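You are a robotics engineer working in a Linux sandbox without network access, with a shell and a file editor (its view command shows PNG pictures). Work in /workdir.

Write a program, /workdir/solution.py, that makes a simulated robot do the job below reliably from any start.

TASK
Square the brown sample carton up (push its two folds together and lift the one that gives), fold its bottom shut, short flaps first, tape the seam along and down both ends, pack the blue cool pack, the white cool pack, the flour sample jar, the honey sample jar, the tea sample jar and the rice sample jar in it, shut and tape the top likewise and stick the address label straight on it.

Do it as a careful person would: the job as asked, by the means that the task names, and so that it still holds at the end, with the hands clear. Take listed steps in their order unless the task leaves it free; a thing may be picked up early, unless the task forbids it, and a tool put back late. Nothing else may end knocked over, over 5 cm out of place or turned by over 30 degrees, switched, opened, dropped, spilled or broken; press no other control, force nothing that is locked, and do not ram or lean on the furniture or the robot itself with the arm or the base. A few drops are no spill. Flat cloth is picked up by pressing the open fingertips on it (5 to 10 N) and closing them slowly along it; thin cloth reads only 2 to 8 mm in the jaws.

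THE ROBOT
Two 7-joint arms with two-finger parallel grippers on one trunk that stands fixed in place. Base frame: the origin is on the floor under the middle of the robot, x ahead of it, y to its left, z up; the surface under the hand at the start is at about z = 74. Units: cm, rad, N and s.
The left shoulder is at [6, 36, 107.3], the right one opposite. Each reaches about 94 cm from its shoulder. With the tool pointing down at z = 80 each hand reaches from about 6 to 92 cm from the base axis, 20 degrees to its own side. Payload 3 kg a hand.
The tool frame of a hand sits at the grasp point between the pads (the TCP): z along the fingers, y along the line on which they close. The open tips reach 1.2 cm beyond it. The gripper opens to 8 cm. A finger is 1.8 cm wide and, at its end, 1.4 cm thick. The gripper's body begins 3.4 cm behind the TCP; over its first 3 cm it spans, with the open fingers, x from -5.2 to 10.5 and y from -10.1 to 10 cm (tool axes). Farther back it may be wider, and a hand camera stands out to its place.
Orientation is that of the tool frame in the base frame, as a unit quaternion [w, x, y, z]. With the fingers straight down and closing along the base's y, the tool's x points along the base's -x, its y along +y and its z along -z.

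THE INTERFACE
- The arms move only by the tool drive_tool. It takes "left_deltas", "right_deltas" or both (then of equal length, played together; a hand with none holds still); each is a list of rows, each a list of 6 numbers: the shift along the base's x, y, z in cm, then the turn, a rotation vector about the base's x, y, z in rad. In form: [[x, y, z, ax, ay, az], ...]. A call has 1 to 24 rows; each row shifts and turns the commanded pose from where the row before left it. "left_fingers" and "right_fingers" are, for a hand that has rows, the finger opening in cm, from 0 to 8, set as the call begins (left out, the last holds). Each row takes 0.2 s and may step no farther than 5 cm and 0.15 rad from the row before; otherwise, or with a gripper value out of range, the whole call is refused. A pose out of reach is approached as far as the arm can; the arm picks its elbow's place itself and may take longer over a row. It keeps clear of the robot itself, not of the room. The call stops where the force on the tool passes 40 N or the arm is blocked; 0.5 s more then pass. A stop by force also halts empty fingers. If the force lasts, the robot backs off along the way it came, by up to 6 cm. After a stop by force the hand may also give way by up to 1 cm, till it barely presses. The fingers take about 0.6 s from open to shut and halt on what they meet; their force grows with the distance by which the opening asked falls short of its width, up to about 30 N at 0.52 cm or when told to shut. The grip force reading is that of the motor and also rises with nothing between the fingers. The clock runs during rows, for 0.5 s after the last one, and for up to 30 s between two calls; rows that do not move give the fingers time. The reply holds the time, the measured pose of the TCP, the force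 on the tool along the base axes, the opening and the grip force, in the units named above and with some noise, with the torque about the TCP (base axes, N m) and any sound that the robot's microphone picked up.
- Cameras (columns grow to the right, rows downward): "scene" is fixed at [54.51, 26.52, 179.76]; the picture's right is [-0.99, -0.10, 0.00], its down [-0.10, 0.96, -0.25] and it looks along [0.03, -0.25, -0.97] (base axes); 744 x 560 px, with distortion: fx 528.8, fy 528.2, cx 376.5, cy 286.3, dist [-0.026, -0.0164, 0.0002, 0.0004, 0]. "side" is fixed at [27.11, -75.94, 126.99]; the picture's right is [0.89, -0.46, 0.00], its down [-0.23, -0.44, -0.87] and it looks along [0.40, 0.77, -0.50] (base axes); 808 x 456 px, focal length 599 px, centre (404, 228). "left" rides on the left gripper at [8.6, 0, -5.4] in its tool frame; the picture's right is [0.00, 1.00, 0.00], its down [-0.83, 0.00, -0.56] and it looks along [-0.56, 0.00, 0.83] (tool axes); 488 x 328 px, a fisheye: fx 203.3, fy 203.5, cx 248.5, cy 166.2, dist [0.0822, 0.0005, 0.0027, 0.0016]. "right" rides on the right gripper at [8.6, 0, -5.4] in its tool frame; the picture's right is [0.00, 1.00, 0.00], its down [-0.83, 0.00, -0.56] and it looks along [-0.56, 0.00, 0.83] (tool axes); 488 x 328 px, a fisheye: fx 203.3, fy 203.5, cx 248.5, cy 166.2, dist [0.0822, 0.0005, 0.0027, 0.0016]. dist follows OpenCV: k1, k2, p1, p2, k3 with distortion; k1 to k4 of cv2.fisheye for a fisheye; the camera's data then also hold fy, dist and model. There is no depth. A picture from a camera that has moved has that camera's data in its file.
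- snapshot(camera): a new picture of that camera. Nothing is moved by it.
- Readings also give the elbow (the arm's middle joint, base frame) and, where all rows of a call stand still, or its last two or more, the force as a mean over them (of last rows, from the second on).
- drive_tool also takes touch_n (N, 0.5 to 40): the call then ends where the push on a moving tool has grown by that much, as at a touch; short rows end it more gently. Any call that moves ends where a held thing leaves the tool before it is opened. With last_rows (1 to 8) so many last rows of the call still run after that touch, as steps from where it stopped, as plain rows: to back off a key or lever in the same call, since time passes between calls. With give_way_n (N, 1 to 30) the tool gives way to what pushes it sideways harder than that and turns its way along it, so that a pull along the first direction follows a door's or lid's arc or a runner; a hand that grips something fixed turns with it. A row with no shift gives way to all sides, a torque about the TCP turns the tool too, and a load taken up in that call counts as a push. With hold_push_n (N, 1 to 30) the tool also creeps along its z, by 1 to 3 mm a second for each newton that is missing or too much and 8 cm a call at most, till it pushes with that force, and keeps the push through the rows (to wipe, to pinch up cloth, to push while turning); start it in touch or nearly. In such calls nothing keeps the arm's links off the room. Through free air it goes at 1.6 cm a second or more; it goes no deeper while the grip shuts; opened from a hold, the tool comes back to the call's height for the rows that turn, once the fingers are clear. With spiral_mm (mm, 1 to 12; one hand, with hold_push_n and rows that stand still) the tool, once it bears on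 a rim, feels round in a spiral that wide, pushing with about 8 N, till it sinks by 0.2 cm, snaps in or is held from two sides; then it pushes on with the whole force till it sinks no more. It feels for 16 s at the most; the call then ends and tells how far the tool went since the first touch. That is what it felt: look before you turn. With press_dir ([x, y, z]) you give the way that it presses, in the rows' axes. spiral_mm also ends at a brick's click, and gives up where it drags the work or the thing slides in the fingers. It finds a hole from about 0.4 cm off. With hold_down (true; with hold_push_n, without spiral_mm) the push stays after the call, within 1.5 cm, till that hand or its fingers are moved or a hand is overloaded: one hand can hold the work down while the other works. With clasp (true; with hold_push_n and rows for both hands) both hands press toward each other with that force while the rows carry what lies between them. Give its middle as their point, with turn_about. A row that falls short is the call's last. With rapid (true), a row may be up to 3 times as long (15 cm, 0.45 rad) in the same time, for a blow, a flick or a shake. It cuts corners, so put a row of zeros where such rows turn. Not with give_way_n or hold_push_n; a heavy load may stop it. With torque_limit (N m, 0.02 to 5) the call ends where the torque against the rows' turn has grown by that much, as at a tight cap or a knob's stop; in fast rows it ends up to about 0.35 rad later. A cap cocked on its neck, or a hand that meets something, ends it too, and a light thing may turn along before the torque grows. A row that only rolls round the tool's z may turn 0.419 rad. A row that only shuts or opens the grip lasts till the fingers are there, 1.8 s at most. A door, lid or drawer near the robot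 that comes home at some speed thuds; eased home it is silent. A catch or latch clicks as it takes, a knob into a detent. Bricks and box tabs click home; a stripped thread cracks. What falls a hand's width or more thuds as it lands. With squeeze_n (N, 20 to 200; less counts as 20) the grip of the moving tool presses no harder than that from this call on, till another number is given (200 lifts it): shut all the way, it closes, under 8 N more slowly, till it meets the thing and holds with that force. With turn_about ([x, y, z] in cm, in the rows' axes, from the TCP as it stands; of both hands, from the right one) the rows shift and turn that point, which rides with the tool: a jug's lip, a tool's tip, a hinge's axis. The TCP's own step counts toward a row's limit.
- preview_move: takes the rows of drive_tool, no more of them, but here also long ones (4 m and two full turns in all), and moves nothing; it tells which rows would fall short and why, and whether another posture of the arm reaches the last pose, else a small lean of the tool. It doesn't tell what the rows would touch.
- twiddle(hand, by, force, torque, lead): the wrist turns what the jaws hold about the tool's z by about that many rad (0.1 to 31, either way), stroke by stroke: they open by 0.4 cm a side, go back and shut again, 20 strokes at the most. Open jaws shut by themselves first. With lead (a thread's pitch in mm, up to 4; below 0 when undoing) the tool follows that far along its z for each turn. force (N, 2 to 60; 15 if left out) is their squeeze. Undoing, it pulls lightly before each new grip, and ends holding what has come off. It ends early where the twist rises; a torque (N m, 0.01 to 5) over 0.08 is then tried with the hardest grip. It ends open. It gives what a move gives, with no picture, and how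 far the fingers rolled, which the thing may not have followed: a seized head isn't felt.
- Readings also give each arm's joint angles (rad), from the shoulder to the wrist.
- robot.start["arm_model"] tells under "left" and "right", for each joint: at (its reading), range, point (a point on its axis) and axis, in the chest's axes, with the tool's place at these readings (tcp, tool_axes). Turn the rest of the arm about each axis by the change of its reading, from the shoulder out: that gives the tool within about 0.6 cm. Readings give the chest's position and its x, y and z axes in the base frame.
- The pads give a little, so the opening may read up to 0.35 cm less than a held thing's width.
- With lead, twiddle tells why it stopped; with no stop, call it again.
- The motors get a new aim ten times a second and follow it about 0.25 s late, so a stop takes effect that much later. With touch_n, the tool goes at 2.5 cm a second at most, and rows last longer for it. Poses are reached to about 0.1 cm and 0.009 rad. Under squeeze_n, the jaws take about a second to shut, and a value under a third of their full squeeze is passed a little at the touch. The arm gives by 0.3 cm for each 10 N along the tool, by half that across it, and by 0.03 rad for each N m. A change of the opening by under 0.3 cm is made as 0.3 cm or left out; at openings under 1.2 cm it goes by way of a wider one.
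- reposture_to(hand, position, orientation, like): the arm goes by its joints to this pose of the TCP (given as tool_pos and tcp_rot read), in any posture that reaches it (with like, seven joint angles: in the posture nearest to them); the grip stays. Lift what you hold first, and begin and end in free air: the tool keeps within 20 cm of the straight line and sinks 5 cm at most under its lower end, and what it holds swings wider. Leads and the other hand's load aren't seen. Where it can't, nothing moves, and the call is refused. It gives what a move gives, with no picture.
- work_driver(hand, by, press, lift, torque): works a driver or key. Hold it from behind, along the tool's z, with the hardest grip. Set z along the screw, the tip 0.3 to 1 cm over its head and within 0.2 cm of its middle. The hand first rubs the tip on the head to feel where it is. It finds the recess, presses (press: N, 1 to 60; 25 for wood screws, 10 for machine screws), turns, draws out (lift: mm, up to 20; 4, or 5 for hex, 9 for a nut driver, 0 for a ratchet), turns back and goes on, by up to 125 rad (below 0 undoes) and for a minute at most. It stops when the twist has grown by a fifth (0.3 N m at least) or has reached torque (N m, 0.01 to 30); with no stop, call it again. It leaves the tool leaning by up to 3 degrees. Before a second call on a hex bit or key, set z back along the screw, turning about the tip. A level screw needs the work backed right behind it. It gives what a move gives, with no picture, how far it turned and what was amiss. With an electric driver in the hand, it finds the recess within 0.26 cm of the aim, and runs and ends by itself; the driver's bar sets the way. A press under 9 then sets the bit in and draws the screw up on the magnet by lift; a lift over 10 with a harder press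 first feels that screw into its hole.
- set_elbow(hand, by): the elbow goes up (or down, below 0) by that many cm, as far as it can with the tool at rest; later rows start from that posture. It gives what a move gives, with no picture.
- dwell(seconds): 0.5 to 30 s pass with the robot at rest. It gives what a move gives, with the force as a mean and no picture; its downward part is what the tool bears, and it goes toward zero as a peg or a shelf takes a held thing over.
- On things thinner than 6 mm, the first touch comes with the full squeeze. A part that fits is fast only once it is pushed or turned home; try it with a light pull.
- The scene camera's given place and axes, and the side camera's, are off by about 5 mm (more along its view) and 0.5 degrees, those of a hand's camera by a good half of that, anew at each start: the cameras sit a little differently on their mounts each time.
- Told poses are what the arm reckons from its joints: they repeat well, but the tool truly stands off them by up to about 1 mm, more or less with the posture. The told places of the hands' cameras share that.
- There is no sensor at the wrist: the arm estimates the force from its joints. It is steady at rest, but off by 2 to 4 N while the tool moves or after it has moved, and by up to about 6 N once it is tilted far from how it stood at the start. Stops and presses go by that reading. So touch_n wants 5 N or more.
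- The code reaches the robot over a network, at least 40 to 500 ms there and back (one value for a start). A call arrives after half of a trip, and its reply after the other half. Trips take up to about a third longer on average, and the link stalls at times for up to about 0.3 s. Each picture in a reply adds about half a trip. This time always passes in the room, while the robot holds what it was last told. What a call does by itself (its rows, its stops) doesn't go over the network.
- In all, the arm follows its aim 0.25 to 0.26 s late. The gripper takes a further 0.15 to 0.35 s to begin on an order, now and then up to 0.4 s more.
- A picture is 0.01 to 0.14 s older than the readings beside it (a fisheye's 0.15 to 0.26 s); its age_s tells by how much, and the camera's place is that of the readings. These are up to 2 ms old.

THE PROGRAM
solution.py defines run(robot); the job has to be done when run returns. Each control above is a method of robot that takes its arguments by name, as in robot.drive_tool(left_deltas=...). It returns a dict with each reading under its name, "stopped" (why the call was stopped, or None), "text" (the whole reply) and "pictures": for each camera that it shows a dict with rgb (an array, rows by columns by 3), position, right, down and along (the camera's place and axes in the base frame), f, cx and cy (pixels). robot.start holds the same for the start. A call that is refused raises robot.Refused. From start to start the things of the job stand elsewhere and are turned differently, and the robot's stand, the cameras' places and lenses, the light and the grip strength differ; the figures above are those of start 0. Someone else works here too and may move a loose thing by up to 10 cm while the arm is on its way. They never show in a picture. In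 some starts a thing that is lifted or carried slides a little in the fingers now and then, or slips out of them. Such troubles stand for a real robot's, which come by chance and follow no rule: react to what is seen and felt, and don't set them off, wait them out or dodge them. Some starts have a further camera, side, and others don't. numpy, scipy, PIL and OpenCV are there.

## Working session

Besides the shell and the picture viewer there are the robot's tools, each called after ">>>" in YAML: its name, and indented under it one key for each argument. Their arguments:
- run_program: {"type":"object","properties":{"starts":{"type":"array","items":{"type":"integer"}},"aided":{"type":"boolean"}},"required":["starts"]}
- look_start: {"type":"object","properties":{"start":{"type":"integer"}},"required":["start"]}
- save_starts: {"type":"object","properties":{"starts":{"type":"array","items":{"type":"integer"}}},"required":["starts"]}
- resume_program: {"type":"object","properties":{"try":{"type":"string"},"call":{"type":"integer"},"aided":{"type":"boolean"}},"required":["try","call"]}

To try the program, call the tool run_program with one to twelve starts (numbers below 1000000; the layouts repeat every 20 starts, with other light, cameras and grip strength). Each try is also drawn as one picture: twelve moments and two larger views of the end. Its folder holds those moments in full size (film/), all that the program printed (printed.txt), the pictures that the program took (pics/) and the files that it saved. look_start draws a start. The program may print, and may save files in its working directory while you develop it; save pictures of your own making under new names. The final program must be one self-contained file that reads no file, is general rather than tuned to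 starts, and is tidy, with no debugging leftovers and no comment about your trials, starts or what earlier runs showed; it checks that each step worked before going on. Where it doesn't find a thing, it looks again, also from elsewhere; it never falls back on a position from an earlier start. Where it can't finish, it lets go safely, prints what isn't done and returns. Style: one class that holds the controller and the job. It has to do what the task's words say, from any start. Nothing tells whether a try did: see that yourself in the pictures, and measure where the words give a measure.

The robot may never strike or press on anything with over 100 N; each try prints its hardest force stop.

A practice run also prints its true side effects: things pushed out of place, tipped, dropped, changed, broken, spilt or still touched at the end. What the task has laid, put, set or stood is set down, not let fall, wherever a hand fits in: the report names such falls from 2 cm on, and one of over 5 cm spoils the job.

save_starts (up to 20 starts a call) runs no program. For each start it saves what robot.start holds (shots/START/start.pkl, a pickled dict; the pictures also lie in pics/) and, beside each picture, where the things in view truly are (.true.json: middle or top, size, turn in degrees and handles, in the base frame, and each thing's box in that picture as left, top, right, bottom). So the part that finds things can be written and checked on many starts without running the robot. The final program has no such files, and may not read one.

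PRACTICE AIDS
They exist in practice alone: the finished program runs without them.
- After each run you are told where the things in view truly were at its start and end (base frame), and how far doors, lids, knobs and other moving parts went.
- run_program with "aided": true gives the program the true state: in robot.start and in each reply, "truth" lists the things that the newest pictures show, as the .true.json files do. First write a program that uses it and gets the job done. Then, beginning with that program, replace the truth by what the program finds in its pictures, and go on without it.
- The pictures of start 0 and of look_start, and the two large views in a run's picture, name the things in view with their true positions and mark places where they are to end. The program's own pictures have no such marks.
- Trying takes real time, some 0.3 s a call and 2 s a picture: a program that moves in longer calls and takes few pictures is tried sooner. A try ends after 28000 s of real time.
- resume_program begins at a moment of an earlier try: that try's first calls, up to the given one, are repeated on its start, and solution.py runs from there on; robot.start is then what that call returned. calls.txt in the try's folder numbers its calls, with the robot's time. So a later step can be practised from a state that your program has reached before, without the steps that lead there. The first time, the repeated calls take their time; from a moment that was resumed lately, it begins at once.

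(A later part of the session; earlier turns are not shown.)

```bash
cd /workdir/dev; cat src/15_cam.py src/17_fit.py; cat v1.py; cat vis.py
```

```text
    # ------------------------------------------------------------------ seeing

    @staticmethod
    def pixels(picture, points):
        """Where points of the base frame lie in a picture; nan behind the camera."""
        offset = points - np.asarray(picture['position'])
        x, y, z = (offset @ np.asarray(picture[axis]) for axis in ('right', 'down', 'along'))
        k = picture.get('dist', np.zeros(5))
        if picture.get('model') == 'fisheye':
            radius = np.hypot(x, y) + 1e-9
            angle = np.arctan2(radius, z)
            gain = angle * np.polyval([*k[3::-1], 1], angle ** 2) / radius
            u, v = x * gain, y * gain
        else:
            z = np.where(z > 1, z, np.nan)
            x, y = x / z, y / z
            square = np.where(x * x + y * y < 1.2, x * x + y * y, np.nan)
            gain = np.polyval([k[4], k[1], k[0], 1], square)
            u = x * gain + 2 * k[2] * x * y + k[3] * (square + 2 * x * x)
            v = y * gain + 2 * k[3] * x * y + k[2] * (square + 2 * y * y)
        return picture['f'] * u + picture['cx'], picture.get('fy', picture['f']) * v + picture['cy']

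    def chart(self, picture):
        """The picture as it falls on the table top, with colours relative to the top's own.

        The chart's rows run along x and its columns along y.
        """
        x, y = np.meshgrid(*(np.arange(low, high, CELL) for low, high in CHART), indexing='ij')
        u, v = (np.nan_to_num(p, nan=-9).astype(np.float32)
                for p in self.pixels(picture, np.dstack([x, y, np.full_like(x, TABLE)])))
        rows, columns = picture['rgb'].shape[:2]
        seen = (u > 1) & (u < columns - 2) & (v > 1) & (v < rows - 2)
        if picture.get('model') == 'fisheye':
            seen &= (v < .66 * rows) & (np.hypot(u - columns / 2, v - rows / 2) < .47 * columns)
        rgb = cv2.GaussianBlur(cv2.remap(picture['rgb'], u, v, cv2.INTER_CUBIC).astype(np.float32), (0, 0), .8) + 2
        light = rgb.mean(axis=2)
        tint = rgb / light[..., None]
        grey = seen & (np.abs(tint - 1).max(axis=2) < .16) & (light > 50) & (x > self.edge) & (y > -75) & (y < 48)
        if grey.sum() < 500:
            raise Trouble('the table is not in view')
        own = np.median(tint[grey], axis=0)
        grey = seen & (np.abs(tint - own).max(axis=2) < .05) & (light > .7 * np.median(light[grey]))
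        coarse = np.where(grey, light, np.nan)[::10, ::10]
        nearest = ndimage.distance_transform_edt(np.isnan(coarse), return_distances=False, return_indices=True)
        ground = ndimage.gaussian_filter(ndimage.median_filter(coarse[tuple(nearest)], 11), 1.5)
        rgb /= own * cv2.resize(ground, light.shape[::-1])[..., None]
        return {'eye': np.asarray(picture['position']), 'rgb': rgb, 'seen': seen}

    @staticmethod
    def cells(chart, points):
        """Where points of the base frame lie in a chart, as rows and columns."""
        eye = chart['eye']
        fallen = eye + (points - eye) * ((eye[2] - TABLE) / (eye[2] - points[..., 2]))[..., None]
        return (fallen[..., :2] - np.array(CHART)[:, 0]) / CELL

    @staticmethod
    def place(chart, cell, z):
        """The point at that height which lies at a row and column of a chart."""
        eye = chart['eye']
        fallen = vec(*(np.asarray(cell) * CELL + np.array(CHART)[:, 0]), TABLE)
        return eye + (fallen - eye) * (eye[2] - z) / (eye[2] - TABLE)


    @staticmethod
    def likeness(chart, colour):
        """How much each cell of a chart has that colour, from 0 to 1."""
        light = chart['rgb'].mean(axis=2)
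        tint = chart['rgb'] / light[..., None] - 1
        strength = np.linalg.norm(tint, axis=2)
        if colour == 'white':
            like = np.clip((light - 1.02) / .2, 0, 1) * np.clip((.3 - strength) / .1, 0, 1)
        elif colour == 'black':
            like = np.clip((.85 - light) / .35, 0, 1) * np.clip((.4 - strength) / .15, 0, 1)
        else:
            own, spread = vec(*TINTS[colour][0]), TINTS[colour][1]
            share = tint @ unit(own)
            off = np.degrees(np.arccos(np.clip(share / (strength + 1e-6), -1, 1)))
            like = np.clip(1.5 * share / np.linalg.norm(own) - .3, 0, 1) * np.clip(2 - off / spread, 0, 1)
        return np.where(chart['seen'], like, 0).astype(np.float32)

    def contrast(self, chart, like, corners, margin):
        """How well the outline of a convex body parts a colour from its surroundings, at most 1."""
        hull = cv2.convexHull(self.cells(chart, corners).astype(np.float32))[:, 0].astype(float)
        hull = np.vstack([hull, hull[:1]])
        sides = np.diff(hull, axis=0)
        lengths = np.linalg.norm(sides, axis=1) + 1e-9
        run = np.r_[0, np.cumsum(lengths)]
        marks = (np.arange(96) + .5) / 96 * run[-1]
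        side = np.searchsorted(run, marks) - 1
        way = sides[side] / lengths[side, None]
        edge, outward = hull[side] + way * (marks - run[side])[:, None], way[:, ::-1] * (1, -1) * margin / CELL
        inner, outer, *seen = (ndimage.map_coordinates(layer, (edge + k * outward).T, order=1)
                               for layer, k in ((like, -1), (like, 1), (chart['seen'], -2), (chart['seen'], 2)))
        seen = seen[0] & seen[1]
        return float(((inner - outer) * seen).sum() / max(seen.sum(), 60))

    def fit(self, chart, like, parts, guesses, margin=.4):
        """Finds the x, y and heading at which convex parts fit a colour best, from guesses on. Tells also how well."""
        def misfit(pose, layer, width):
            return -np.mean([self.contrast(chart, layer, placed(part, pose), width) for part in parts])

        size = np.linalg.norm(np.vstack(parts)[:, :2], axis=1).max()
        coarse = max(2 * margin, size / 12)
        soft, sharp = (cv2.GaussianBlur(like, (0, 0), blur / CELL) for blur in (.75 * coarse, margin / 2))
        found = []
        for pose in sorted(guesses, key=lambda guess: misfit(guess, soft, coarse))[:4]:
            for layer, width in ((soft, coarse), (sharp, margin)):
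                simplex = pose + np.vstack([0 * X, np.diag([width, width, np.degrees(width / size)])])
                best = optimize.minimize(misfit, pose, (layer, width), 'Nelder-Mead', options={
                    'initial_simplex': simplex, 'xatol': .02, 'fatol': 1e-3, 'maxfev': 150})
                pose = best.x
            found.append((-best.fun, pose))
        return max(found, key=lambda pair: pair[0], default=(0, None))

    def patches(self, chart, like, part):
        """The middles of the most marked patches of a colour that are about as large as a part."""
        small, radius = like[::2, ::2], np.ptp(part[:, :2], axis=0).mean() / 2
        inner, outer = (cv2.GaussianBlur(small, (0, 0), k * radius / CELL / 2) for k in (.5, 1.1))
        relief = inner - outer
        peaks = np.argwhere((relief == ndimage.maximum_filter(relief, int(radius / CELL / 2))) & (relief > .06))
        peaks = peaks[np.argsort(-relief[tuple(peaks.T)])[:6]]
        return [self.place(chart, 2 * peak, part[:, 2].mean()) for peak in peaks]

    def blank(self, chart, like, corners):
        hull = cv2.convexHull(np.round(self.cells(chart, corners)[:, ::-1]).astype(np.int32))
        cv2.fillConvexPoly(like, hull, 0)

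    def sight(self, chart, name):
        """How well a thing shows in a chart, and its x, y and heading."""
        colour, parts, headings = THINGS[name]
        like = self.likeness(chart, colour)
        for other, body in (('label', FEEDER), ('tape gun', GUN)):
            if other != name and other in self.places:
                self.blank(chart, like, placed(body, self.places[other]))
        middles = [p for p in self.patches(chart, like, parts[0]) if p[0] > self.edge - 1]
        if name == 'label':
            dark = cv2.blur(self.likeness(chart, 'black'), (75, 75))
            middles = [p for p in middles if dark[tuple(self.cells(chart, p).round().astype(int))] > .2]
        score, pose = self.fit(chart, like, parts, [vec(*p[:2], yaw) for p in middles for yaw in headings])
        if name in ('label', 'flat carton') and score:
            pose[2] = (pose[2] + 90) % 180 - 90
        return score, pose

    def measure_table(self, charts):
        """Finds the table's near edge and the foot of whatever stands at its back."""
        x, y = (np.arange(low, high, CELL) for low, high in CHART)
        edges, feet = [(.06, CHART[0][0])], [CHART[0][1]]
        for chart in charts:
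            rgb = cv2.GaussianBlur(chart['rgb'], (0, 0), 2)
            seen = ndimage.binary_erosion(chart['seen'], iterations=8)
            step = np.linalg.norm(np.roll(rgb, 3, axis=0) - np.roll(rgb, -3, axis=0), axis=2)
            edges += [(np.percentile(step[row, seen[row]], 30), x[row]) for row in np.flatnonzero(x < 55)
                      if seen[row].sum() > 350]
            warm = ((rgb[..., 0] - rgb[..., 2]) / rgb.mean(axis=2) > .06).astype(np.float32) * seen
            for name, body in (('flat carton', block(15.5, 22.5, 74, 75)), ('tape gun', GUN), ('label', FEEDER)):
                self.blank(chart, warm, placed(body, self.places[name]))
            warm = cv2.erode(warm, np.ones((10, 25), np.uint8))[:, (y > -32) & (y < -2)].any(axis=1)
            feet += list(x[warm & (x > self.places['flat carton'][0])][:1] - 1)
        self.edge, self.back = max(edges)[1], min(feet)
exec(open('vis.py').read())
def truth(T,n):
    if n=='flat carton':
        t=T['brown sample carton']; return vec(*(vec(*t['centre'])+8.5*heading(t['yaw']))[:2],t['yaw']+90)
    if n=='tape gun':
        t=T['red tape gun']; return vec(*placed(vec(3.52,1.02,0),[*t['centre'][:2],t['yaw']])[:2],t['yaw'])
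    if n=='label':
        t=T['address label']; return vec(*(vec(*t['centre'])-.75*heading(t['yaw']+90))[:2],t['yaw']+90)
    t=T[n]; return vec(*t['centre'][:2],t['yaw']+90)
if __name__=='__main__':
  for i in (0,3,4,5,6,10,11,15):
    D,T=pk(f'038_start{i}'); P.edge=25; P.places={}; print(i); C=[P.chart(d['pic']) for d in D]
    for n in THINGS:
        out=f'   {n[:9]:9}'; best=(0,None)
        for k in ((1,2,4,6) if n in('flat carton','tape gun') else (0,2,3,5)):
            sc,p=P.sight(C[k],n); best=max(best,(sc,p),key=lambda a:a[0])
            if p is None: out+=' |  -'; continue
            e=p-truth(T,n); out+=f' | {sc:.2f} '+(f'{e[0]:.1f},{e[1]:.1f}'+(f',{(e[2]+90)%180-90:.0f}' if 'jar' not in n else '') if np.linalg.norm(e[:2])<4 else f'XX{p[0]:.0f},{p[1]:.0f}')
        P.places[n]=best[1]; print(out)
    P.measure_table([C[1],C[4]]); print('   edge',P.edge,'back',P.back, T.get('leaflet',{}).get('centre'),T.get('leaflet',{}).get('yaw'))
import glob,pickle,json,numpy as np,cv2,time
exec(''.join(open(f).read() for f in sorted(glob.glob('/workdir/dev/src/*.py')) if int(f.split('/')[-1][:2])<80))
np.set_printoptions(precision=2,suppress=True,linewidth=200)
P=Packer.__new__(Packer)
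def shot(i):
    st=pickle.load(open(f'/workdir/shots/{i}/start.pkl','rb')); T={}
    for f in glob.glob(f'/workdir/shots/{i}/pics/*.true.json'):
        for t in json.load(open(f))['things']: T[t['name']]=t
    return st['pictures'],T
def show(ims,cols,name='a'):
    ims=[np.clip(i,0,255).astype(np.uint8) for i in ims]; ims=[np.dstack([i]*3) if i.ndim==2 else i for i in ims]
    while len(ims)%cols: ims.append(0*ims[0])
    cv2.imwrite(f'/workdir/v/{name}.png',np.vstack([np.hstack(ims[k:k+cols]) for k in range(0,len(ims),cols)])[...,::-1])
def pk(run):
    out=[pickle.load(open(f,'rb')) for f in sorted(glob.glob(f'/workdir/runs/{run}/[0-9]*.pkl'))]; T={}
    for d in out:
        for t in d['truth'] or []: T[t['name']]=t
    return out,T
def cim(ch,sc=.5): return cv2.resize((ch['rgb']*150*ch['seen'][...,None])[::-1,::-1].astype(np.float32),None,fx=sc,fy=sc,interpolation=cv2.INTER_AREA)
```

```bash
cd /workdir/dev; cat src/30_work.py
```

```text
    # ------------------------------------------------------------------ squaring up and turning over

    def square_up(self):
        """Pushes the two folds together, lifts the right one and bends the tube past square, so that it rests square."""
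        fold, axis = self.find_flat()
        left = np.cross(Z, axis)

        def stop(p, lean=6):
            axes = leaning(left, lean, left)
            return p - axes @ vec(-.9, 0, 1.2), axes

        def lifter(p):
            axes = leaning(-left, 7, -axis)
            return p - axes @ vec(0, -4, 1.2), axes

        def squeeze():
            return (self.force('left') - self.force('right')) @ left / 2 - rest

        def corner(angle):
            return -(23.7 + 17 * cos(angle) + .4 * sin(angle)) * left + 17 * sin(angle) * Z

        near, far = fold + .6 * left + .38 * Z, fold - 41.8 * left + .85 * Z
        self.both([(stop(near + 22 * Z), lifter(far + 22 * Z)), (stop(near + 3 * Z), lifter(far + 3 * Z))],
                  grip={'left': 4, 'right': 8})
        self.both([(stop(near), lifter(far))], step=1)
        rest = 0
        rest = squeeze()
        for _ in range(14):
            near, far = near - .1 * left, far + .1 * left
            self.both([(stop(near), lifter(far))] * 2)
            if squeeze() > 5:
                break
        else:
            raise Trouble('the two folds were not felt')
        far = far + 3 * Z + .15 * left
        self.both([(stop(near), lifter(far))], step=.6)
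        for _ in range(4):
            far = far + .2 * left
            self.both([(stop(near), lifter(far))] * 2)
            if squeeze() > 28:
                raise Trouble('the fold does not give')
        path = []
        for angle in range(20, 81, 5):
            foot = near - (.1 + np.interp(angle, [30, 75], [0, 12])) * left + np.interp(angle, [20, 35], [0, 1.2]) * Z
            path.append((stop(foot, np.interp(angle, [40, 75], [6, 28])), lifter(foot + corner(angle))))
        self.both(path, step=2)
        angle, edge = 82., foot + corner(82) - Z
        self.both([(stop(foot - .4 * Z, 28), lifter(edge))], step=.5)
        if not self.press('right', -Z, 12, 2.5, rest=0 * Z):
            raise Trouble('the tube did not open')
        edge = edge + self.aim['right'][0] - lifter(edge)[0]
        base = edge[2] + .35 - 17 * sin(angle)
        self.shift('left', left, step=.25)
        clear = self.aim['left'][0]
        self.go('left', (clear + 8 * Z, None), (clear + 16 * left + 25 * Z, leaning(left, 0, left)))

        def swing(start, end):
            return 17 * ((cos(start) - cos(end)) * left + (sin(end) - sin(start)) * Z)

        for _ in range(16):
            ahead = min(angle + 4, 135)
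            outward = sin(angle) * Z - cos(angle) * left
            surplus = self.force('right') @ outward - np.interp(angle, [95, 125], [13, 6])
            edge = edge + swing(angle, ahead) + np.clip(surplus / 60, -.15, .3) * outward
            self.go('right', lifter(edge), lifter(edge))
            angle = ahead
            if angle > 115:
                p, axes = self.pose('right')
                height = (p + axes @ vec(0, -4, 1.2))[2] - base + .35 * cos(angle)
                angle = 180 - np.degrees(np.arcsin(min(1, height / 17)))
            if angle > 134:
                break
        self.wait(16)
        back = [lifter(edge + swing(angle, to) + .6 * Z) for to in np.linspace(angle, 100, 7)]
        self.go('right', *back, (back[-1][0] + 6 * Z - 3 * left, None), step=2)
        self.middle, self.yaw = foot - 12.5 * left, bearing(left)

    def roll_over(self, axis, half, centre, size, grasp, roll, to, yaw=0.):
        """Clasps the carton between the fingertips of both hands and sets it down turned by a right angle.

        It is clasped along the axis at the grasp point; size is its half length across that axis and its half height.
        """
        def hands(point, gap, angle, swivel=0.):
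            pair = []
            for outward in (axis, -axis):
                axes = rot(Z, swivel) @ rot(axis, angle) @ leaning(outward, 80, Z)
                pair.append((point + rot(Z, swivel) @ outward * gap - axes @ vec(.9, 0, 1.2), axes))
            return pair

        def squeeze():
            return (self.force('left') - self.force('right')) @ axis / 2

        high = vec(*grasp[:2], max(grasp[2] + 6, min(self.aim[hand][0][2] for hand in HANDS)))
        self.both([hands(high, half + 5, roll), hands(grasp, half + 3, roll)], grip={'left': 3, 'right': 3})
        rest, gap = squeeze(), half + .2
        self.both([hands(grasp, gap, roll)], step=.8)
        for _ in range(6):
            gap -= .22
            self.both([hands(grasp, gap, roll)] * 2)
            if squeeze() - rest > 6.5:
                break
        else:
            raise Trouble('the carton was not felt between the hands')
        path = []
        for part in np.linspace(0, 1, 10):
            middle = centre + part * (to - centre)
            middle[2] = TABLE + size[0] * sin(90 * part) + size[1] * cos(90 * part) + 1.2
            point = middle + rot(Z, yaw * part) @ rot(axis, 90 * part) @ (grasp - centre)
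            path.append(hands(point, gap, roll + 90 * part, yaw * part))
        self.both(path, step=2)
        point = point - 1.1 * Z
        self.both([hands(point, gap, roll + 90, yaw)] * 2, step=.4)
        self.both([hands(point, gap + 1, roll + 90, yaw), hands(point, gap + 4, roll + 90, yaw)], step=1)
        self.middle, self.yaw = to, self.yaw + yaw

    def stand_up(self):
        """Stands the tube on its top flaps."""
        self.roll_over(self.along, LONG + CARD / 2, self.at(0, 0, TABLE + 8.85), (13.6, 8.85),
                       self.at(0, 3, TABLE + 15), -45, self.work_place, WORK - self.yaw)
        self.move(*[[(self.aim[hand][0] + 18 * Z, None)] for hand in HANDS])

    def turn_upright(self):
        """Rolls the carton over an end onto its taped bottom."""
        half, middle = SHORT + CARD / 2, self.middle
        self.roll_over(self.across, half, self.at(0, 0, TABLE + 9.45), (12.4, 9.45), self.at(-4, 0, 90), -45, middle)
        self.roll_over(self.across, half, self.at(0, 0, TABLE + 12.4), (9.45, 12.4), self.at(.5, 0, 92.5), -90, middle)
        self.move(*[[(self.aim[hand][0] + 20 * Z, None)] for hand in HANDS])
        self.level = TOP_UP

    def swivel(self, to, yaw):
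        """Takes the open carton by a long flap and slides it to another place and heading."""
        def holding(height):
            return self.at(0, -SHORT, self.level + height), frame(-Z, -self.along)

        self.go('right', (vec(*self.aim['right'][0][:2], max(self.aim['right'][0][2], self.level + 16)), None),
                holding(16), width=5)
        self.go('right', holding(6.6), step=2)
        if not .1 < self.grip('right', 0) < .8:
            raise Trouble('the long flap is not in the fingers')
        start, first, path = self.middle, self.yaw, []
        for part in np.linspace(0, 1, 10):
            self.middle, self.yaw = start + part * (to - start), first + part * (yaw - first)
            path.append(holding(6.65))
        self.go('right', *path, turn=.08, step=1.5)
        self.grip('right', 5)
        self.go('right', holding(16))

    # ------------------------------------------------------------------ folding

    def on_flap(self, hinge, outward, angle, radius, lean, camera, width=8.):
        """The pose in which the inner finger of an open hand lies on a flap that is folded in by that angle."""
        flap, normal = Z * cos(angle) - outward * sin(angle), outward * cos(angle) + Z * sin(angle)
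        axes = leaning(outward, lean, camera)
        tip = hinge + radius * flap + normal * (CARD / 2 + .7 * abs(cos(lean + angle)))
        return tip - axes @ vec(0, -(width / 2 + .7) * np.sign(axes[:, 1] @ outward), 1.2), axes

    def fold_short_flaps(self, depth):
        """Bends both short flaps well past level, since they spring back."""
        def hands(angle, off=0., up=0.):
            lean = np.interp(angle, [45, 100, 150], [35, 15, 8])
            return [self.on_flap(self.at(end * (LONG + off), -2.7, self.level - .6 + up), end * self.along,
                                 angle, 4.2, lean, self.across) for end in (1, -1)]

        self.both([hands(0, 8, 14), hands(0, 6), hands(0, 1.5)], grip={'left': 8, 'right': 8})
        self.both([hands(angle) for angle in np.linspace(0, depth, 20)], step=1)
        self.wait(11)
        self.both([hands(angle) for angle in np.linspace(depth, 60, 6)] + [hands(50, 5, 3), hands(50, 6, 14)], step=2)

    def on_long_flap(self, side, along, angle, off=0., up=0., radius=5., lean=40.):
        hinge = self.at(along, side * (SHORT + off), self.level - .2 + up)
        return self.on_flap(hinge, side * self.across, angle, radius, lean, -self.along)

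    def fold_long_flaps(self):
        """Folds both long flaps at once, so that their pushes cancel. They spring back part of the way."""
        def hands(angle, off=0., up=0.):
            return [self.on_long_flap(side, 0, angle, off, up) for side in (1, -1)]

        self.both([hands(0, 7, 14), hands(0, 5), hands(0, 1.5)], grip={'left': 8, 'right': 8})
        self.both([hands(angle) for angle in np.linspace(0, 94, 19)], step=1.2)
        self.wait(3)
        self.both([hands(70), hands(50), hands(45, 2, 2), hands(45, 8, 10)], step=2)

    def hold_seam(self):
        """The left hand presses both long flaps down at the near end, a finger on each."""
        axes = leaning(-self.along, 9, -self.along)

        def holder(height):
            return self.at(-8.8, 0, self.level + height) - axes @ vec(.9, 0, 1.2), axes

        self.go('left', holder(12), holder(7), (None, None), width=6)
        rest = self.force('left')
        self.go('left', holder(.1), (None, None), step=.8)
        if not self.press('left', -Z, 19, 1.2, rest=rest):
            raise Trouble('the long flaps are not under the left hand')

    # ------------------------------------------------------------------ taping

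    def take_gun(self):
        self.gun_place = None
        for _ in range(4):
            handle, nose = self.find_gun()
            axes = frame(-Z, -nose)
            self.gun_place, self.gun_reach = self.gun_place or (handle + 4.5 * nose, axes), 18.76
            p = handle + 4.5 * nose
            self.go('right', (vec(*self.aim['right'][0][:2], 108), None), (vec(*p[:2], 100), axes), width=6)
            self.go('right', (p, axes), step=2.5)
            if not 1.8 < self.grip('right', 0) < 2.5:
                continue
            try:
                self.shift('right', 3 * Z, step=1)
                self.shift('right', 30 * Z, step=3)
                return
            except Trouble:
                pass
        raise Trouble('the tape gun is not in the fingers')

    def put_gun(self):
        p, axes = self.gun_place
        self.go('right', (vec(*p[:2], 105), axes), (p + 3 * Z, axes), step=3, turn=.1)
        self.go('right', (p + .1 * Z, axes), step=.7)
        self.grip('right', 6)
        self.shift('right', 25 * Z)

    def gun_at(self, along, height, pitch):
        """The pose that puts the gun's roller there on the seam's plane, with the handle raised by that angle."""
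        nose = cos(pitch) * self.along - sin(pitch) * Z
        back = sin(pitch) * self.along + cos(pitch) * Z
        return self.at(along, 0, self.level + height) - self.gun_reach * nose + 3.08 * back, frame(np.cross(back, nose), -nose)

    def roll_on(self, along, height, pitch, way, newtons, stiffness, rest):
        """Feels for the carton with the roller, from that place on. Tells how far it went."""
        start = self.gun_at(along, height, pitch)
        self.go('right', start, (None, None), (None, None), step=.6)
        if not self.press('right', way, newtons, 3, stiffness, rest):
            raise Trouble('the roller does not meet the carton')
        return (self.aim['right'][0] - start[0]) @ way

    def tape_seam(self):
        """Rolls the tape up the far end, along the seam and down the near end, and cuts it there."""
        end = LONG + CARD / 2
        _, upright = self.gun_at(0, 0, 86)
        aside = self.gun_at(6, 4, 86)[0] - 18 * self.across
        self.go('right', (aside, upright), self.gun_at(end + 3.5, 4, 86), self.gun_at(end + 3.5, -5.5, 86),
                step=3, turn=.1)
        self.go('right', self.gun_at(end + 2.5, -5.5, 86), (None, None), (None, None), step=.5)
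        rest = self.force('right')
        far = end + 2.2 - self.roll_on(end + 2.2, -5.5, 86, -self.along, 6, 12, rest)
        self.go('right', self.gun_at(far, 0, 86), self.gun_at(far, .8, 86), self.gun_at(far - .4, 1.3, 86), step=.6)
        top = 1.3 - self.roll_on(far - 1.2, 1.3, 86, -Z, 10, 35, rest)
        self.note('far', far - end, 'top', top)
        self.go('right', self.gun_at(far - 4, top, 88), self.gun_at(far - 8.5, top, 88), step=.6)
        self.hold_side()
        self.gun_reach += top - .87
        near = far - 2 * end - .55
        for along, height, pitch in ((0, .75, 70), (-6, .55, 52), (near + 1, .4, 40), (near - .7, .4, 40)):
            self.go('right', self.gun_at(along, height, pitch), step=1, turn=.06)
        self.go('right', self.gun_at(near - 1.7, .3, 40), self.gun_at(near - 1.7, -.8, 40), (None, None), (None, None), step=.4)
        rest = self.force('right')
        wall = near - 1.5 + self.roll_on(near - 1.5, -.8, 40, self.along, 5.5, 12, rest)
        self.note('near', wall - near)
        for height in (-2.5, -4, -5.5):
            self.go('right', self.gun_at(wall, height, 40), step=.6)
        for pitch in (48, 52, 56, 60):
            self.go('right', self.gun_at(wall, -5.5, pitch), turn=.04)
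            if 'snap' in self.now['text']:
                break
        else:
            raise Trouble('the tape was not cut')
        self.go('right', self.gun_at(near - 4, -5, pitch), self.gun_at(near - 4, 5, pitch), step=1.5)
        self.shift('right', -18 * self.across + 6 * self.along)
        self.shift('left', 3 * Z, step=1.5)

    def hold_side(self):
        """The tape now holds the flaps; the left hand makes way for the gun and holds the carton by its edge."""
        axes = leaning(self.across, 12, self.across)

        def holder(along, across, height):
            return self.at(along, across, self.level + height) - axes @ vec(.9, 0, 1.2), axes

        self.shift('left', 2 * Z, step=.7)
        self.go('left', (self.aim['left'][0] + 6 * self.across, None), holder(-7, 11, 2), holder(0, 8.3, 2),
                holder(0, 8.3, .5), (None, None), width=8, step=3)
        if not self.press('left', -Z, 15, 1.5):
            raise Trouble('the carton is not under the left hand')
```

```bash
cd /workdir/dev; cat src/40_pack.py src/60_job.py src/80_dev.py src/82_truth.py src/89_run.py; cat x9.py xs.py; cat lg lgs zf.py
```

```text
    # ------------------------------------------------------------------ packing

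    def spin_to(self, hand, p, spin, pitch=0.):
        """A path to a place, fingers down and the camera toward a heading, that turns the way the wrist can."""
        p0, axes = self.aim[hand]
        least = -60 if hand == 'left' else 60
        start = (bearing(axes[:, 0]) - least) % 360 + least
        ways = [(part, heading(start + (spin - start) * part)) for part in (1 / 3, 2 / 3, 1)]
        return [(p0 + (p - p0) * part, leaning(way, pitch, way)) for part, way in ways]

    def pick(self, name, spin, pitch):
        """Takes a jar or a pack with the left hand and lifts it above the flaps."""
        middle, long_way = self.find_thing(name)
        spin = max(spin, 20)
        if long_way is not None:
            spin = (long_way - 50) % 180 + 50
            middle = middle + 1.3 * heading(spin)
        self.go('left', (vec(*self.aim['left'][0][:2], 101), None),
                *self.spin_to('left', vec(*middle[:2], 101), spin, pitch), width=7.4)
        self.go('left', (vec(*middle[:2], 82), None))
        self.go('left', (vec(*middle[:2], 77.2 if long_way is None else 76.1), None), step=1.5)
        self.note('width', self.grip('left', 0))
        self.shift('left', 3 * Z, step=1.5)
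        self.go('left', (vec(*middle[:2], 100), None))

    def stow(self, name, lane, end):
        """Sets a thing down in a lane of the carton, and shoves it to an end if it is to go there.

        The hand only just fits in. It leans away from the robot, which keeps the wrist off the flaps.
        """
        spin, pitch = self.yaw - 90 * lane, 6 * lane
        self.pick(name, spin, pitch)
        width, low = self.width('left'), 78.1 if 'jar' in name else 77.3

        def inside(side, z, entering=False):
            lateral = 2.9 * lane + .55 - .7 * lane * entering
            return (self.at(2.5 * side if side > 0 else 1.75 * side, lateral, z),
                    rot(self.across, -10 * max(side, 0)) @ leaning(heading(spin), pitch, heading(spin)))

        self.go('left', *self.spin_to('left', inside(0, 100, True)[0], spin, pitch), step=3, turn=.12)
        self.go('left', inside(0, 85, True), inside(0, 83), inside(end, low + 2), step=2)
        self.go('left', inside(end, low), step=.7)
        self.grip('left', width + 1.4)
        if end:
            self.go('left', inside(end, 81.5), step=2)
            self.go('left', inside(0, 81.5), inside(-end, 81.5), (None, None), width=0, step=1)
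            self.go('left', inside(-end, low), step=1)
            pushed = (inside(0, low)[0] + 1.2 * end * self.along, inside(0, low)[1])
            self.go('left', pushed, step=.5)
            self.grip('left', 8)
            self.go('left', inside(0, low), (None, None), width=6.5)
        self.go('left', inside(0, 83), inside(0, 86, True), inside(0, 100, True), step=3)

    def pack(self):
        self.retire('left')
        self.swivel(self.work_place, WORK)
        self.retire('right')
        for name, lane, end in PACKING:
            self.stow(name, lane, end)

    # ------------------------------------------------------------------ the job

    def steps(self):
        return [
            ('survey', self.survey),
            ('square', self.square_up),
            ('stand', self.stand_up),
            ('short', lambda: self.fold_short_flaps(150)),
            ('swivel', lambda: (self.retire('left'), self.swivel(self.tape_place, TAPE))),
            ('long', lambda: (self.fold_long_flaps(), self.retire('right'), self.hold_seam())),
            ('gun', self.take_gun),
            ('tape', self.tape_seam),
            ('putgun', self.put_gun),
            ('flip', lambda: (self.retire('left', 'right'), self.turn_upright())),
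            ('pack', self.pack),
            ('short2', lambda: (self.retire('left'), self.fold_short_flaps(122))),
            ('swivel3', lambda: (self.retire('left'), self.swivel(self.tape_place, TAPE))),
            ('long2', lambda: None),
        ]


import pickle, base64, time, json
np.set_printoptions(precision=2, suppress=True, linewidth=200)
_LOG = open('log.txt', 'w')
def print(*a, **k):
    _LOG.write(' '.join(str(x) for x in a) + '\n'); _LOG.flush()
class Dev(Packer):
    n = 0; stops = 0; stage = ''; shots = 0
    def note(self, *a): print('   note', *a)
    def T(self, name, reply=None):
        for t in (reply or self.now).get('truth') or []:
            if t['name'].endswith(name): return t
    def brief(self):
        o = []
        for t in self.now.get('truth') or []:
            n = t['name'].replace('brown sample carton', '').strip()
            if 'moves' in t:
                k = ''.join(w[0] if w != 'back' else 'k' for w in n.split()[:2])
                if abs(t['now']) > 1.5 and k not in ('kw', 'rw'): o.append(k + f"={t['now']:.0f}")
            elif n == '': o.append(f"C{t['centre']}y{t['yaw']:.0f}t{t['tilt']}")
        return ' '.join(sorted(o))
    def call(self, name, **args):
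        if self.n - self.base > CFG.get('budget', 900) or self.stops > 5: raise SystemExit('budget')
        r = super().call(name, **args); self.n += 1
        self.stops += 'passed its limit' in str(r.get('stopped')) or 'blocked' in str(r.get('stopped'))
        if name == 'snapshot':
            self.shots += 1
            pickle.dump({'pic': r['pictures'][args['camera']], 'read': {k: v for k, v in self.now.items() if k != 'pictures'}, 'truth': r.get('truth'), 'box': (self.middle, self.yaw, self.level)},
                        open(f"{self.n:03d}_{self.stage}_{args['camera']}.pkl", 'wb'))
            return r
        out = f"[{self.n}] {r['t']:.0f}s {self.stage}"
        for h in HANDS:
            if h + '_deltas' in args or name != 'drive_tool':
                q = np.array(r[h + '_joint angles']); rg = np.array(self.robot.start['arm_model'][h]['range']) if 'arm_model' in self.robot.start else None
                mg = np.minimum(q - LO, HI - q)
                out += f" {h[0].upper()}{self.pose(h)[0].round(1).tolist()} F{self.force(h).round(0).astype(int).tolist()} w{self.width(h):.1f}"
                if mg.min() < .2: out += f" !q{mg.argmin() + 1}:{q[mg.argmin()]:.2f}"
        out += ' ' + self.brief()
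        for line in r['text'].split('\n'):
            if line and not line.startswith(('t:', 'left_', 'right_', 'chest', 'left joints allow', 'right joints allow', 'stops so far')): out += ' | ' + line[:170]
        print(out.replace(', ', ',').replace('heard: ', '~'))
        return r
    def snap(self, camera):
        try: return self.call('snapshot', camera=camera)
        except self.robot.Refused: return self.call('snapshot', camera='scene')
    def true_box(self):
        t = self.T('inside', self.snap('scene'))
        if t: print('   box believed', self.middle[:2], round(self.yaw, 1), 'true', t['top'], t['yaw'] % 180)
        return t
    def run(self):
        self.base = 0; first = None
        if CFG.get('state'):
            st = pickle.loads(base64.b64decode(CFG['state'])); self.__dict__.update(st); self.base = self.n; first = st['stage']
        try:
            for name, step in self.steps():
                if first and name != first: continue
                first = None; self.stage = name
                st = {k: v for k, v in self.__dict__.items() if k not in ('robot', 'now', 'base')}
                pickle.dump(st, open(f'state_{name}.pkl', 'wb'))
                print(f'== {name} at call {self.n}', 'qL', np.round(self.now['left_joint angles'], 1), 'qR', np.round(self.now['right_joint angles'], 1))
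                step()
                if name in CFG.get('check', ()): self.true_box()
                if name == CFG.get('until'): break
        except Trouble as e:
            print('TROUBLE', e)
        except Exception:
            import traceback; print(traceback.format_exc())
        self.stage = 'end'; self.snap('side')
LO = np.array([-2.86, -1.73, -2.86, .1, -2.86, -.58, -3.65]); HI = np.array([2.86, 1.73, 2.86, 3.04, 2.86, 3.12, 2.08])
class Dev(Dev):
    def survey(self):
        self.retire('left', 'right')
        r = self.snap('scene'); t = self.T('carton', r)
        self.flat = t
        left = heading(t['yaw'] + 180); c = vec(*t['centre'][:2], TABLE) - 8.5 * left
        y = float(np.clip(c[1], -20, -8))
        self.work_place = vec(max(54, t['centre'][0] - 5), y, TABLE)
        self.tape_place = vec(50 if t['centre'][0] < 45 else 57, y, TABLE)
    def find_flat(self):
        t = self.flat; left = heading(t['yaw'] + 180)
        return vec(*t['centre'][:2], TABLE) + 12.05 * left, heading(t['yaw'] + 90)
    def find_gun(self):
        self.go('right', (vec(52, -48, 110), frame(-Z, -X))); t = self.T('tape gun', self.snap('right')) or self.T('tape gun', self.snap('side')); print('   gun', t)
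        u = heading(t['yaw']); v = np.cross(Z, u)
        return vec(*t['centre'][:2], 76.9) - 9.28 * u - 1.81 * v, u
def run(robot):
    Dev(robot).run()
class Dev(Dev):
    def find_gun(self):
        t = self.T('tape gun', self.snap('right')) or {'centre': [60.9, -52.1], 'yaw': 10}
        u = heading(t['yaw']); v = np.cross(Z, u)
        return vec(*t['centre'][:2], 76.9) - 9.28 * u - 1.81 * v, u
    def find_thing(self, name):
        t = self.T(name, self.snap('side')) or self.T(name, self.snap('scene')); print('   thing', t)
        return vec(*t['centre']), (t['yaw'] + 90 if 'pack' in name else None)
    def stow(self, name, lane, end):
        super().stow(name, lane, end)
        r = self.snap('left')
        for t in r['truth']:
            if 'jar' in t['name'] or 'pack' in t['name'] or 'inside' in t['name']:
                d = vec(*t.get('centre', t.get('top'))) - self.at(0, 0, 0)
                if abs(d @ self.along) < 14 and abs(d @ self.across) < 10: print('     ', t['name'], np.round([d @ self.along, d @ self.across, d[2]], 1), t.get('yaw'), t.get('tilt'))
class Dev(Dev):
    def run(self):
        self.base = 0; self.stage = 's'
        self.retire('left', 'right'); self.snap('left'); self.snap('right'); self.snap('scene')
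        self.move([(vec(46, 22, 108), frame(-Z, -X))], [(vec(46, -15, 112), frame(-Z, -X))]); self.wait(.5); self.snap('left'); self.snap('right')
        self.move([(vec(46, 40, 100), frame(-Z, -X))], [(vec(46, -55, 105), frame(-Z, -X))]); self.wait(.5); self.snap('left'); self.snap('right')
#!/bin/bash
d=$(ls -d /workdir/runs/*/ | tail -${2:-1} | head -1); echo $d; tail -${3:-70} $d/log.txt | cut -c1-${1:-200}; tail -5 $d/printed.txt
#!/bin/bash
# short log: only notes, stops, big forces, joint limits, last lines
d=$(ls -d /workdir/runs/*/ | tail -${1:-1} | head -1); echo $d
python3 - $d <<'PY'
import sys,re
L=open(sys.argv[1]+'log.txt').read().split('\n')
for i,l in enumerate(L):
    f=[int(x) for m in re.findall(r' F\[([-\d,]+)\]',l) for x in m.split(',')]
    if not l.startswith('[') or re.search('stopped|leant|reach|!q|thud|crack',l) or (f and max(map(abs,f))>24) or i>len(L)-8:
        print(re.sub(r' (fb|kb|lb|rb)=90| lw=88','',l)[:230])
PY
tail -5 $d/printed.txt
import sys,cv2,glob,numpy as np,pickle
# zf.py RUN scale crop names...  (film frames or pkl snapshots)
d=sorted(glob.glob('/workdir/runs/'+sys.argv[1]+'*'))[-1]; sc=float(sys.argv[2]); crop=None if sys.argv[3]=='-' else list(map(int,sys.argv[3].split(','))); cols=int(sys.argv[4])
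ims=[]
for n in sys.argv[5:]:
    for f in sorted(glob.glob(f'{d}/{n}*.pkl') or glob.glob(f'{d}/film/{n}_*')):
        im=pickle.load(open(f,'rb'))['pic']['rgb'][...,::-1] if f.endswith('pkl') else cv2.imread(f)
        if crop: im=im[crop[1]:crop[3],crop[0]:crop[2]]
        im=cv2.resize(np.ascontiguousarray(im),None,fx=sc,fy=sc,interpolation=cv2.INTER_AREA if sc<1 else cv2.INTER_CUBIC)
        cv2.putText(im,f.split('/')[-1][:-4],(3,14),0,.5,(0,255,255),1); ims.append(im)
h=max(i.shape[0] for i in ims); w=max(i.shape[1] for i in ims)
W=np.zeros((h*((len(ims)+cols-1)//cols),w*cols,3),np.uint8)
for k,i in enumerate(ims): W[k//cols*h:k//cols*h+i.shape[0],k%cols*w:k%cols*w+i.shape[1]]=i
cv2.imwrite('/workdir/v/a.png',W); print(len(ims),W.shape)
```

```bash
cd /workdir; ls runs | tail -30; cat shots/0/pics/000_scene.true.json | head -c 6000
```

```text
018_start9
019_start9
020_start9
021_start9
022_start9
023_start9
024_start9
025_start9
026_start9
027_start9
028_start9
029_start17
029_start2
029_start9
030_start9
031_start9
032_start9
033_start9
034_start9
035_start9
036_start9
037_start9
038_start0
038_start10
038_start11
038_start15
038_start3
038_start4
038_start5
038_start6
{"time_s": 0.0, "things": [{"name": "brown sample carton", "centre": [64.1, -9.6, 74.2], "size": [24.0, 10.1, 0.4], "yaw": -91.0, "tilt": 0, "foot_top_z": [74.0, 74.3], "box": [317, 220, 377, 299]}, {"name": "blue cool pack", "centre": [57.0, 22.4, 75.2], "size": [5.0, 8.5, 2.4], "yaw": 174.0, "tilt": 0, "foot_top_z": [74.0, 76.4], "box": [350, 374, 384, 422]}, {"name": "brown sample carton inside", "top": [59.6, -9.5, 82.8], "size": [22.8, 15.8], "yaw": -91.0}, {"name": "white cool pack", "centre": [66.5, 29.7, 75.2], "size": [5.0, 8.5, 2.4], "yaw": -96.0, "tilt": 0, "foot_top_z": [74.0, 76.4],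 "box": [289, 414, 338, 449]}, {"name": "flour sample jar", "centre": [47.8, 0.5, 76.0], "size": [4.7, 4.7, 4.1], "yaw": 0.0, "tilt": 0, "foot_top_z": [74.0, 78.1], "box": [413, 279, 436, 305]}, {"name": "honey sample jar", "centre": [60.6, 39.3, 76.0], "size": [4.7, 4.7, 4.1], "yaw": -96.0, "tilt": 0, "foot_top_z": [74.0, 78.1], "box": [324, 475, 351, 504]}, {"name": "tea sample jar", "centre": [63.7, 9.2, 76.0], "size": [4.7, 4.7, 4.1], "yaw": -168.0, "tilt": 0, "foot_top_z": [74.0, 78.1], "box": [328, 313, 352, 339]}, {"name": "rice sample jar", "centre": [65.0, 20.2, 76.0], "size": [4.7, 4.7, 4.1], "yaw": 169.0, "tilt": 0, "foot_top_z": [74.0, 78.1], "box": [314, 369, 339, 394]}, {"name": "address label", "centre": [79.0, 12.3, 81.5], "size": [7.6, 11.4, 0.0], "yaw": -68.0, "tilt": 0, "foot_top_z": [81.4, 81.6], "box": [222, 303, 290, 358]}, {"name": "brown sample carton left wall", "centre": [64.1, -6.1, 74.9], "moves": "turns", "axis": [-1.0, 0.01, 0.0], "pivot": [64.0, -14.6, 75.0], "now": 2.0, "shut_open": [90.0, 0.0], "box": [319, 215, 375, 298]}, {"name": "brown sample carton left bottom flap", "centre": [55.1, -6.0, 74.9], "handles": [[51.6, -8.6, 75.0]], "moves": "turns", "axis": [-0.01, -1.0, 0.03], "pivot": [59.4, -6.0, 74.9], "now": 0.0, "shut_open": [90.0, 0.0], "box": [366, 221, 415, 301]}, {"name": "brown sample carton front bottom flap", "centre": [54.7, -9.5, 74.2], "handles": [[51.3, -5.5, 74.2]], "moves": "turns", "axis": [0.01, 1.0, 0.0], "pivot": [59.0, -9.5, 74.2], "now": 0.0, "shut_open": [90.0, 0.0], "box": [371, 219, 417, 301]}, {"name": "brown sample carton back wall", "centre": [63.9, -26.6, 75.2], "moves": "turns", "axis": [-1.0, 0.01, 0.0], "pivot": [63.7, -38.6, 75.0], "now": 178.0, "shut_open": [90.0, 0.0], "box": [328, 121, 388, 220]},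 {"name": "brown sample carton back bottom flap", "centre": [54.5, -26.4, 75.2], "handles": [[51.0, -30.3, 75.2]], "moves": "turns", "axis": [-0.01, -1.0, 0.0], "pivot": [58.8, -26.5, 75.2], "now": 0.0, "shut_open": [90.0, 0.0], "box": [377, 121, 426, 222]}, {"name": "brown sample carton left top flap", "centre": [73.1, -6.2, 74.9], "handles": [[76.6, -6.2, 74.9]], "moves": "turns", "axis": [0.01, 1.0, -0.03], "pivot": [68.8, -6.1, 74.9], "now": 0.0, "shut_open": [90.0, 0.0], "box": [279, 211, 330, 291]}, {"name": "brown sample carton front top flap", "centre": [73.5, -9.7, 74.2], "handles": [[76.9, -9.7, 74.2]], "moves": "turns", "axis": [-0.01, -1.0, 0.0], "pivot": [69.1, -9.6, 74.2], "now": 0.0, "shut_open": [90.0, 0.0], "box": [277, 210, 328, 291]}]}
```

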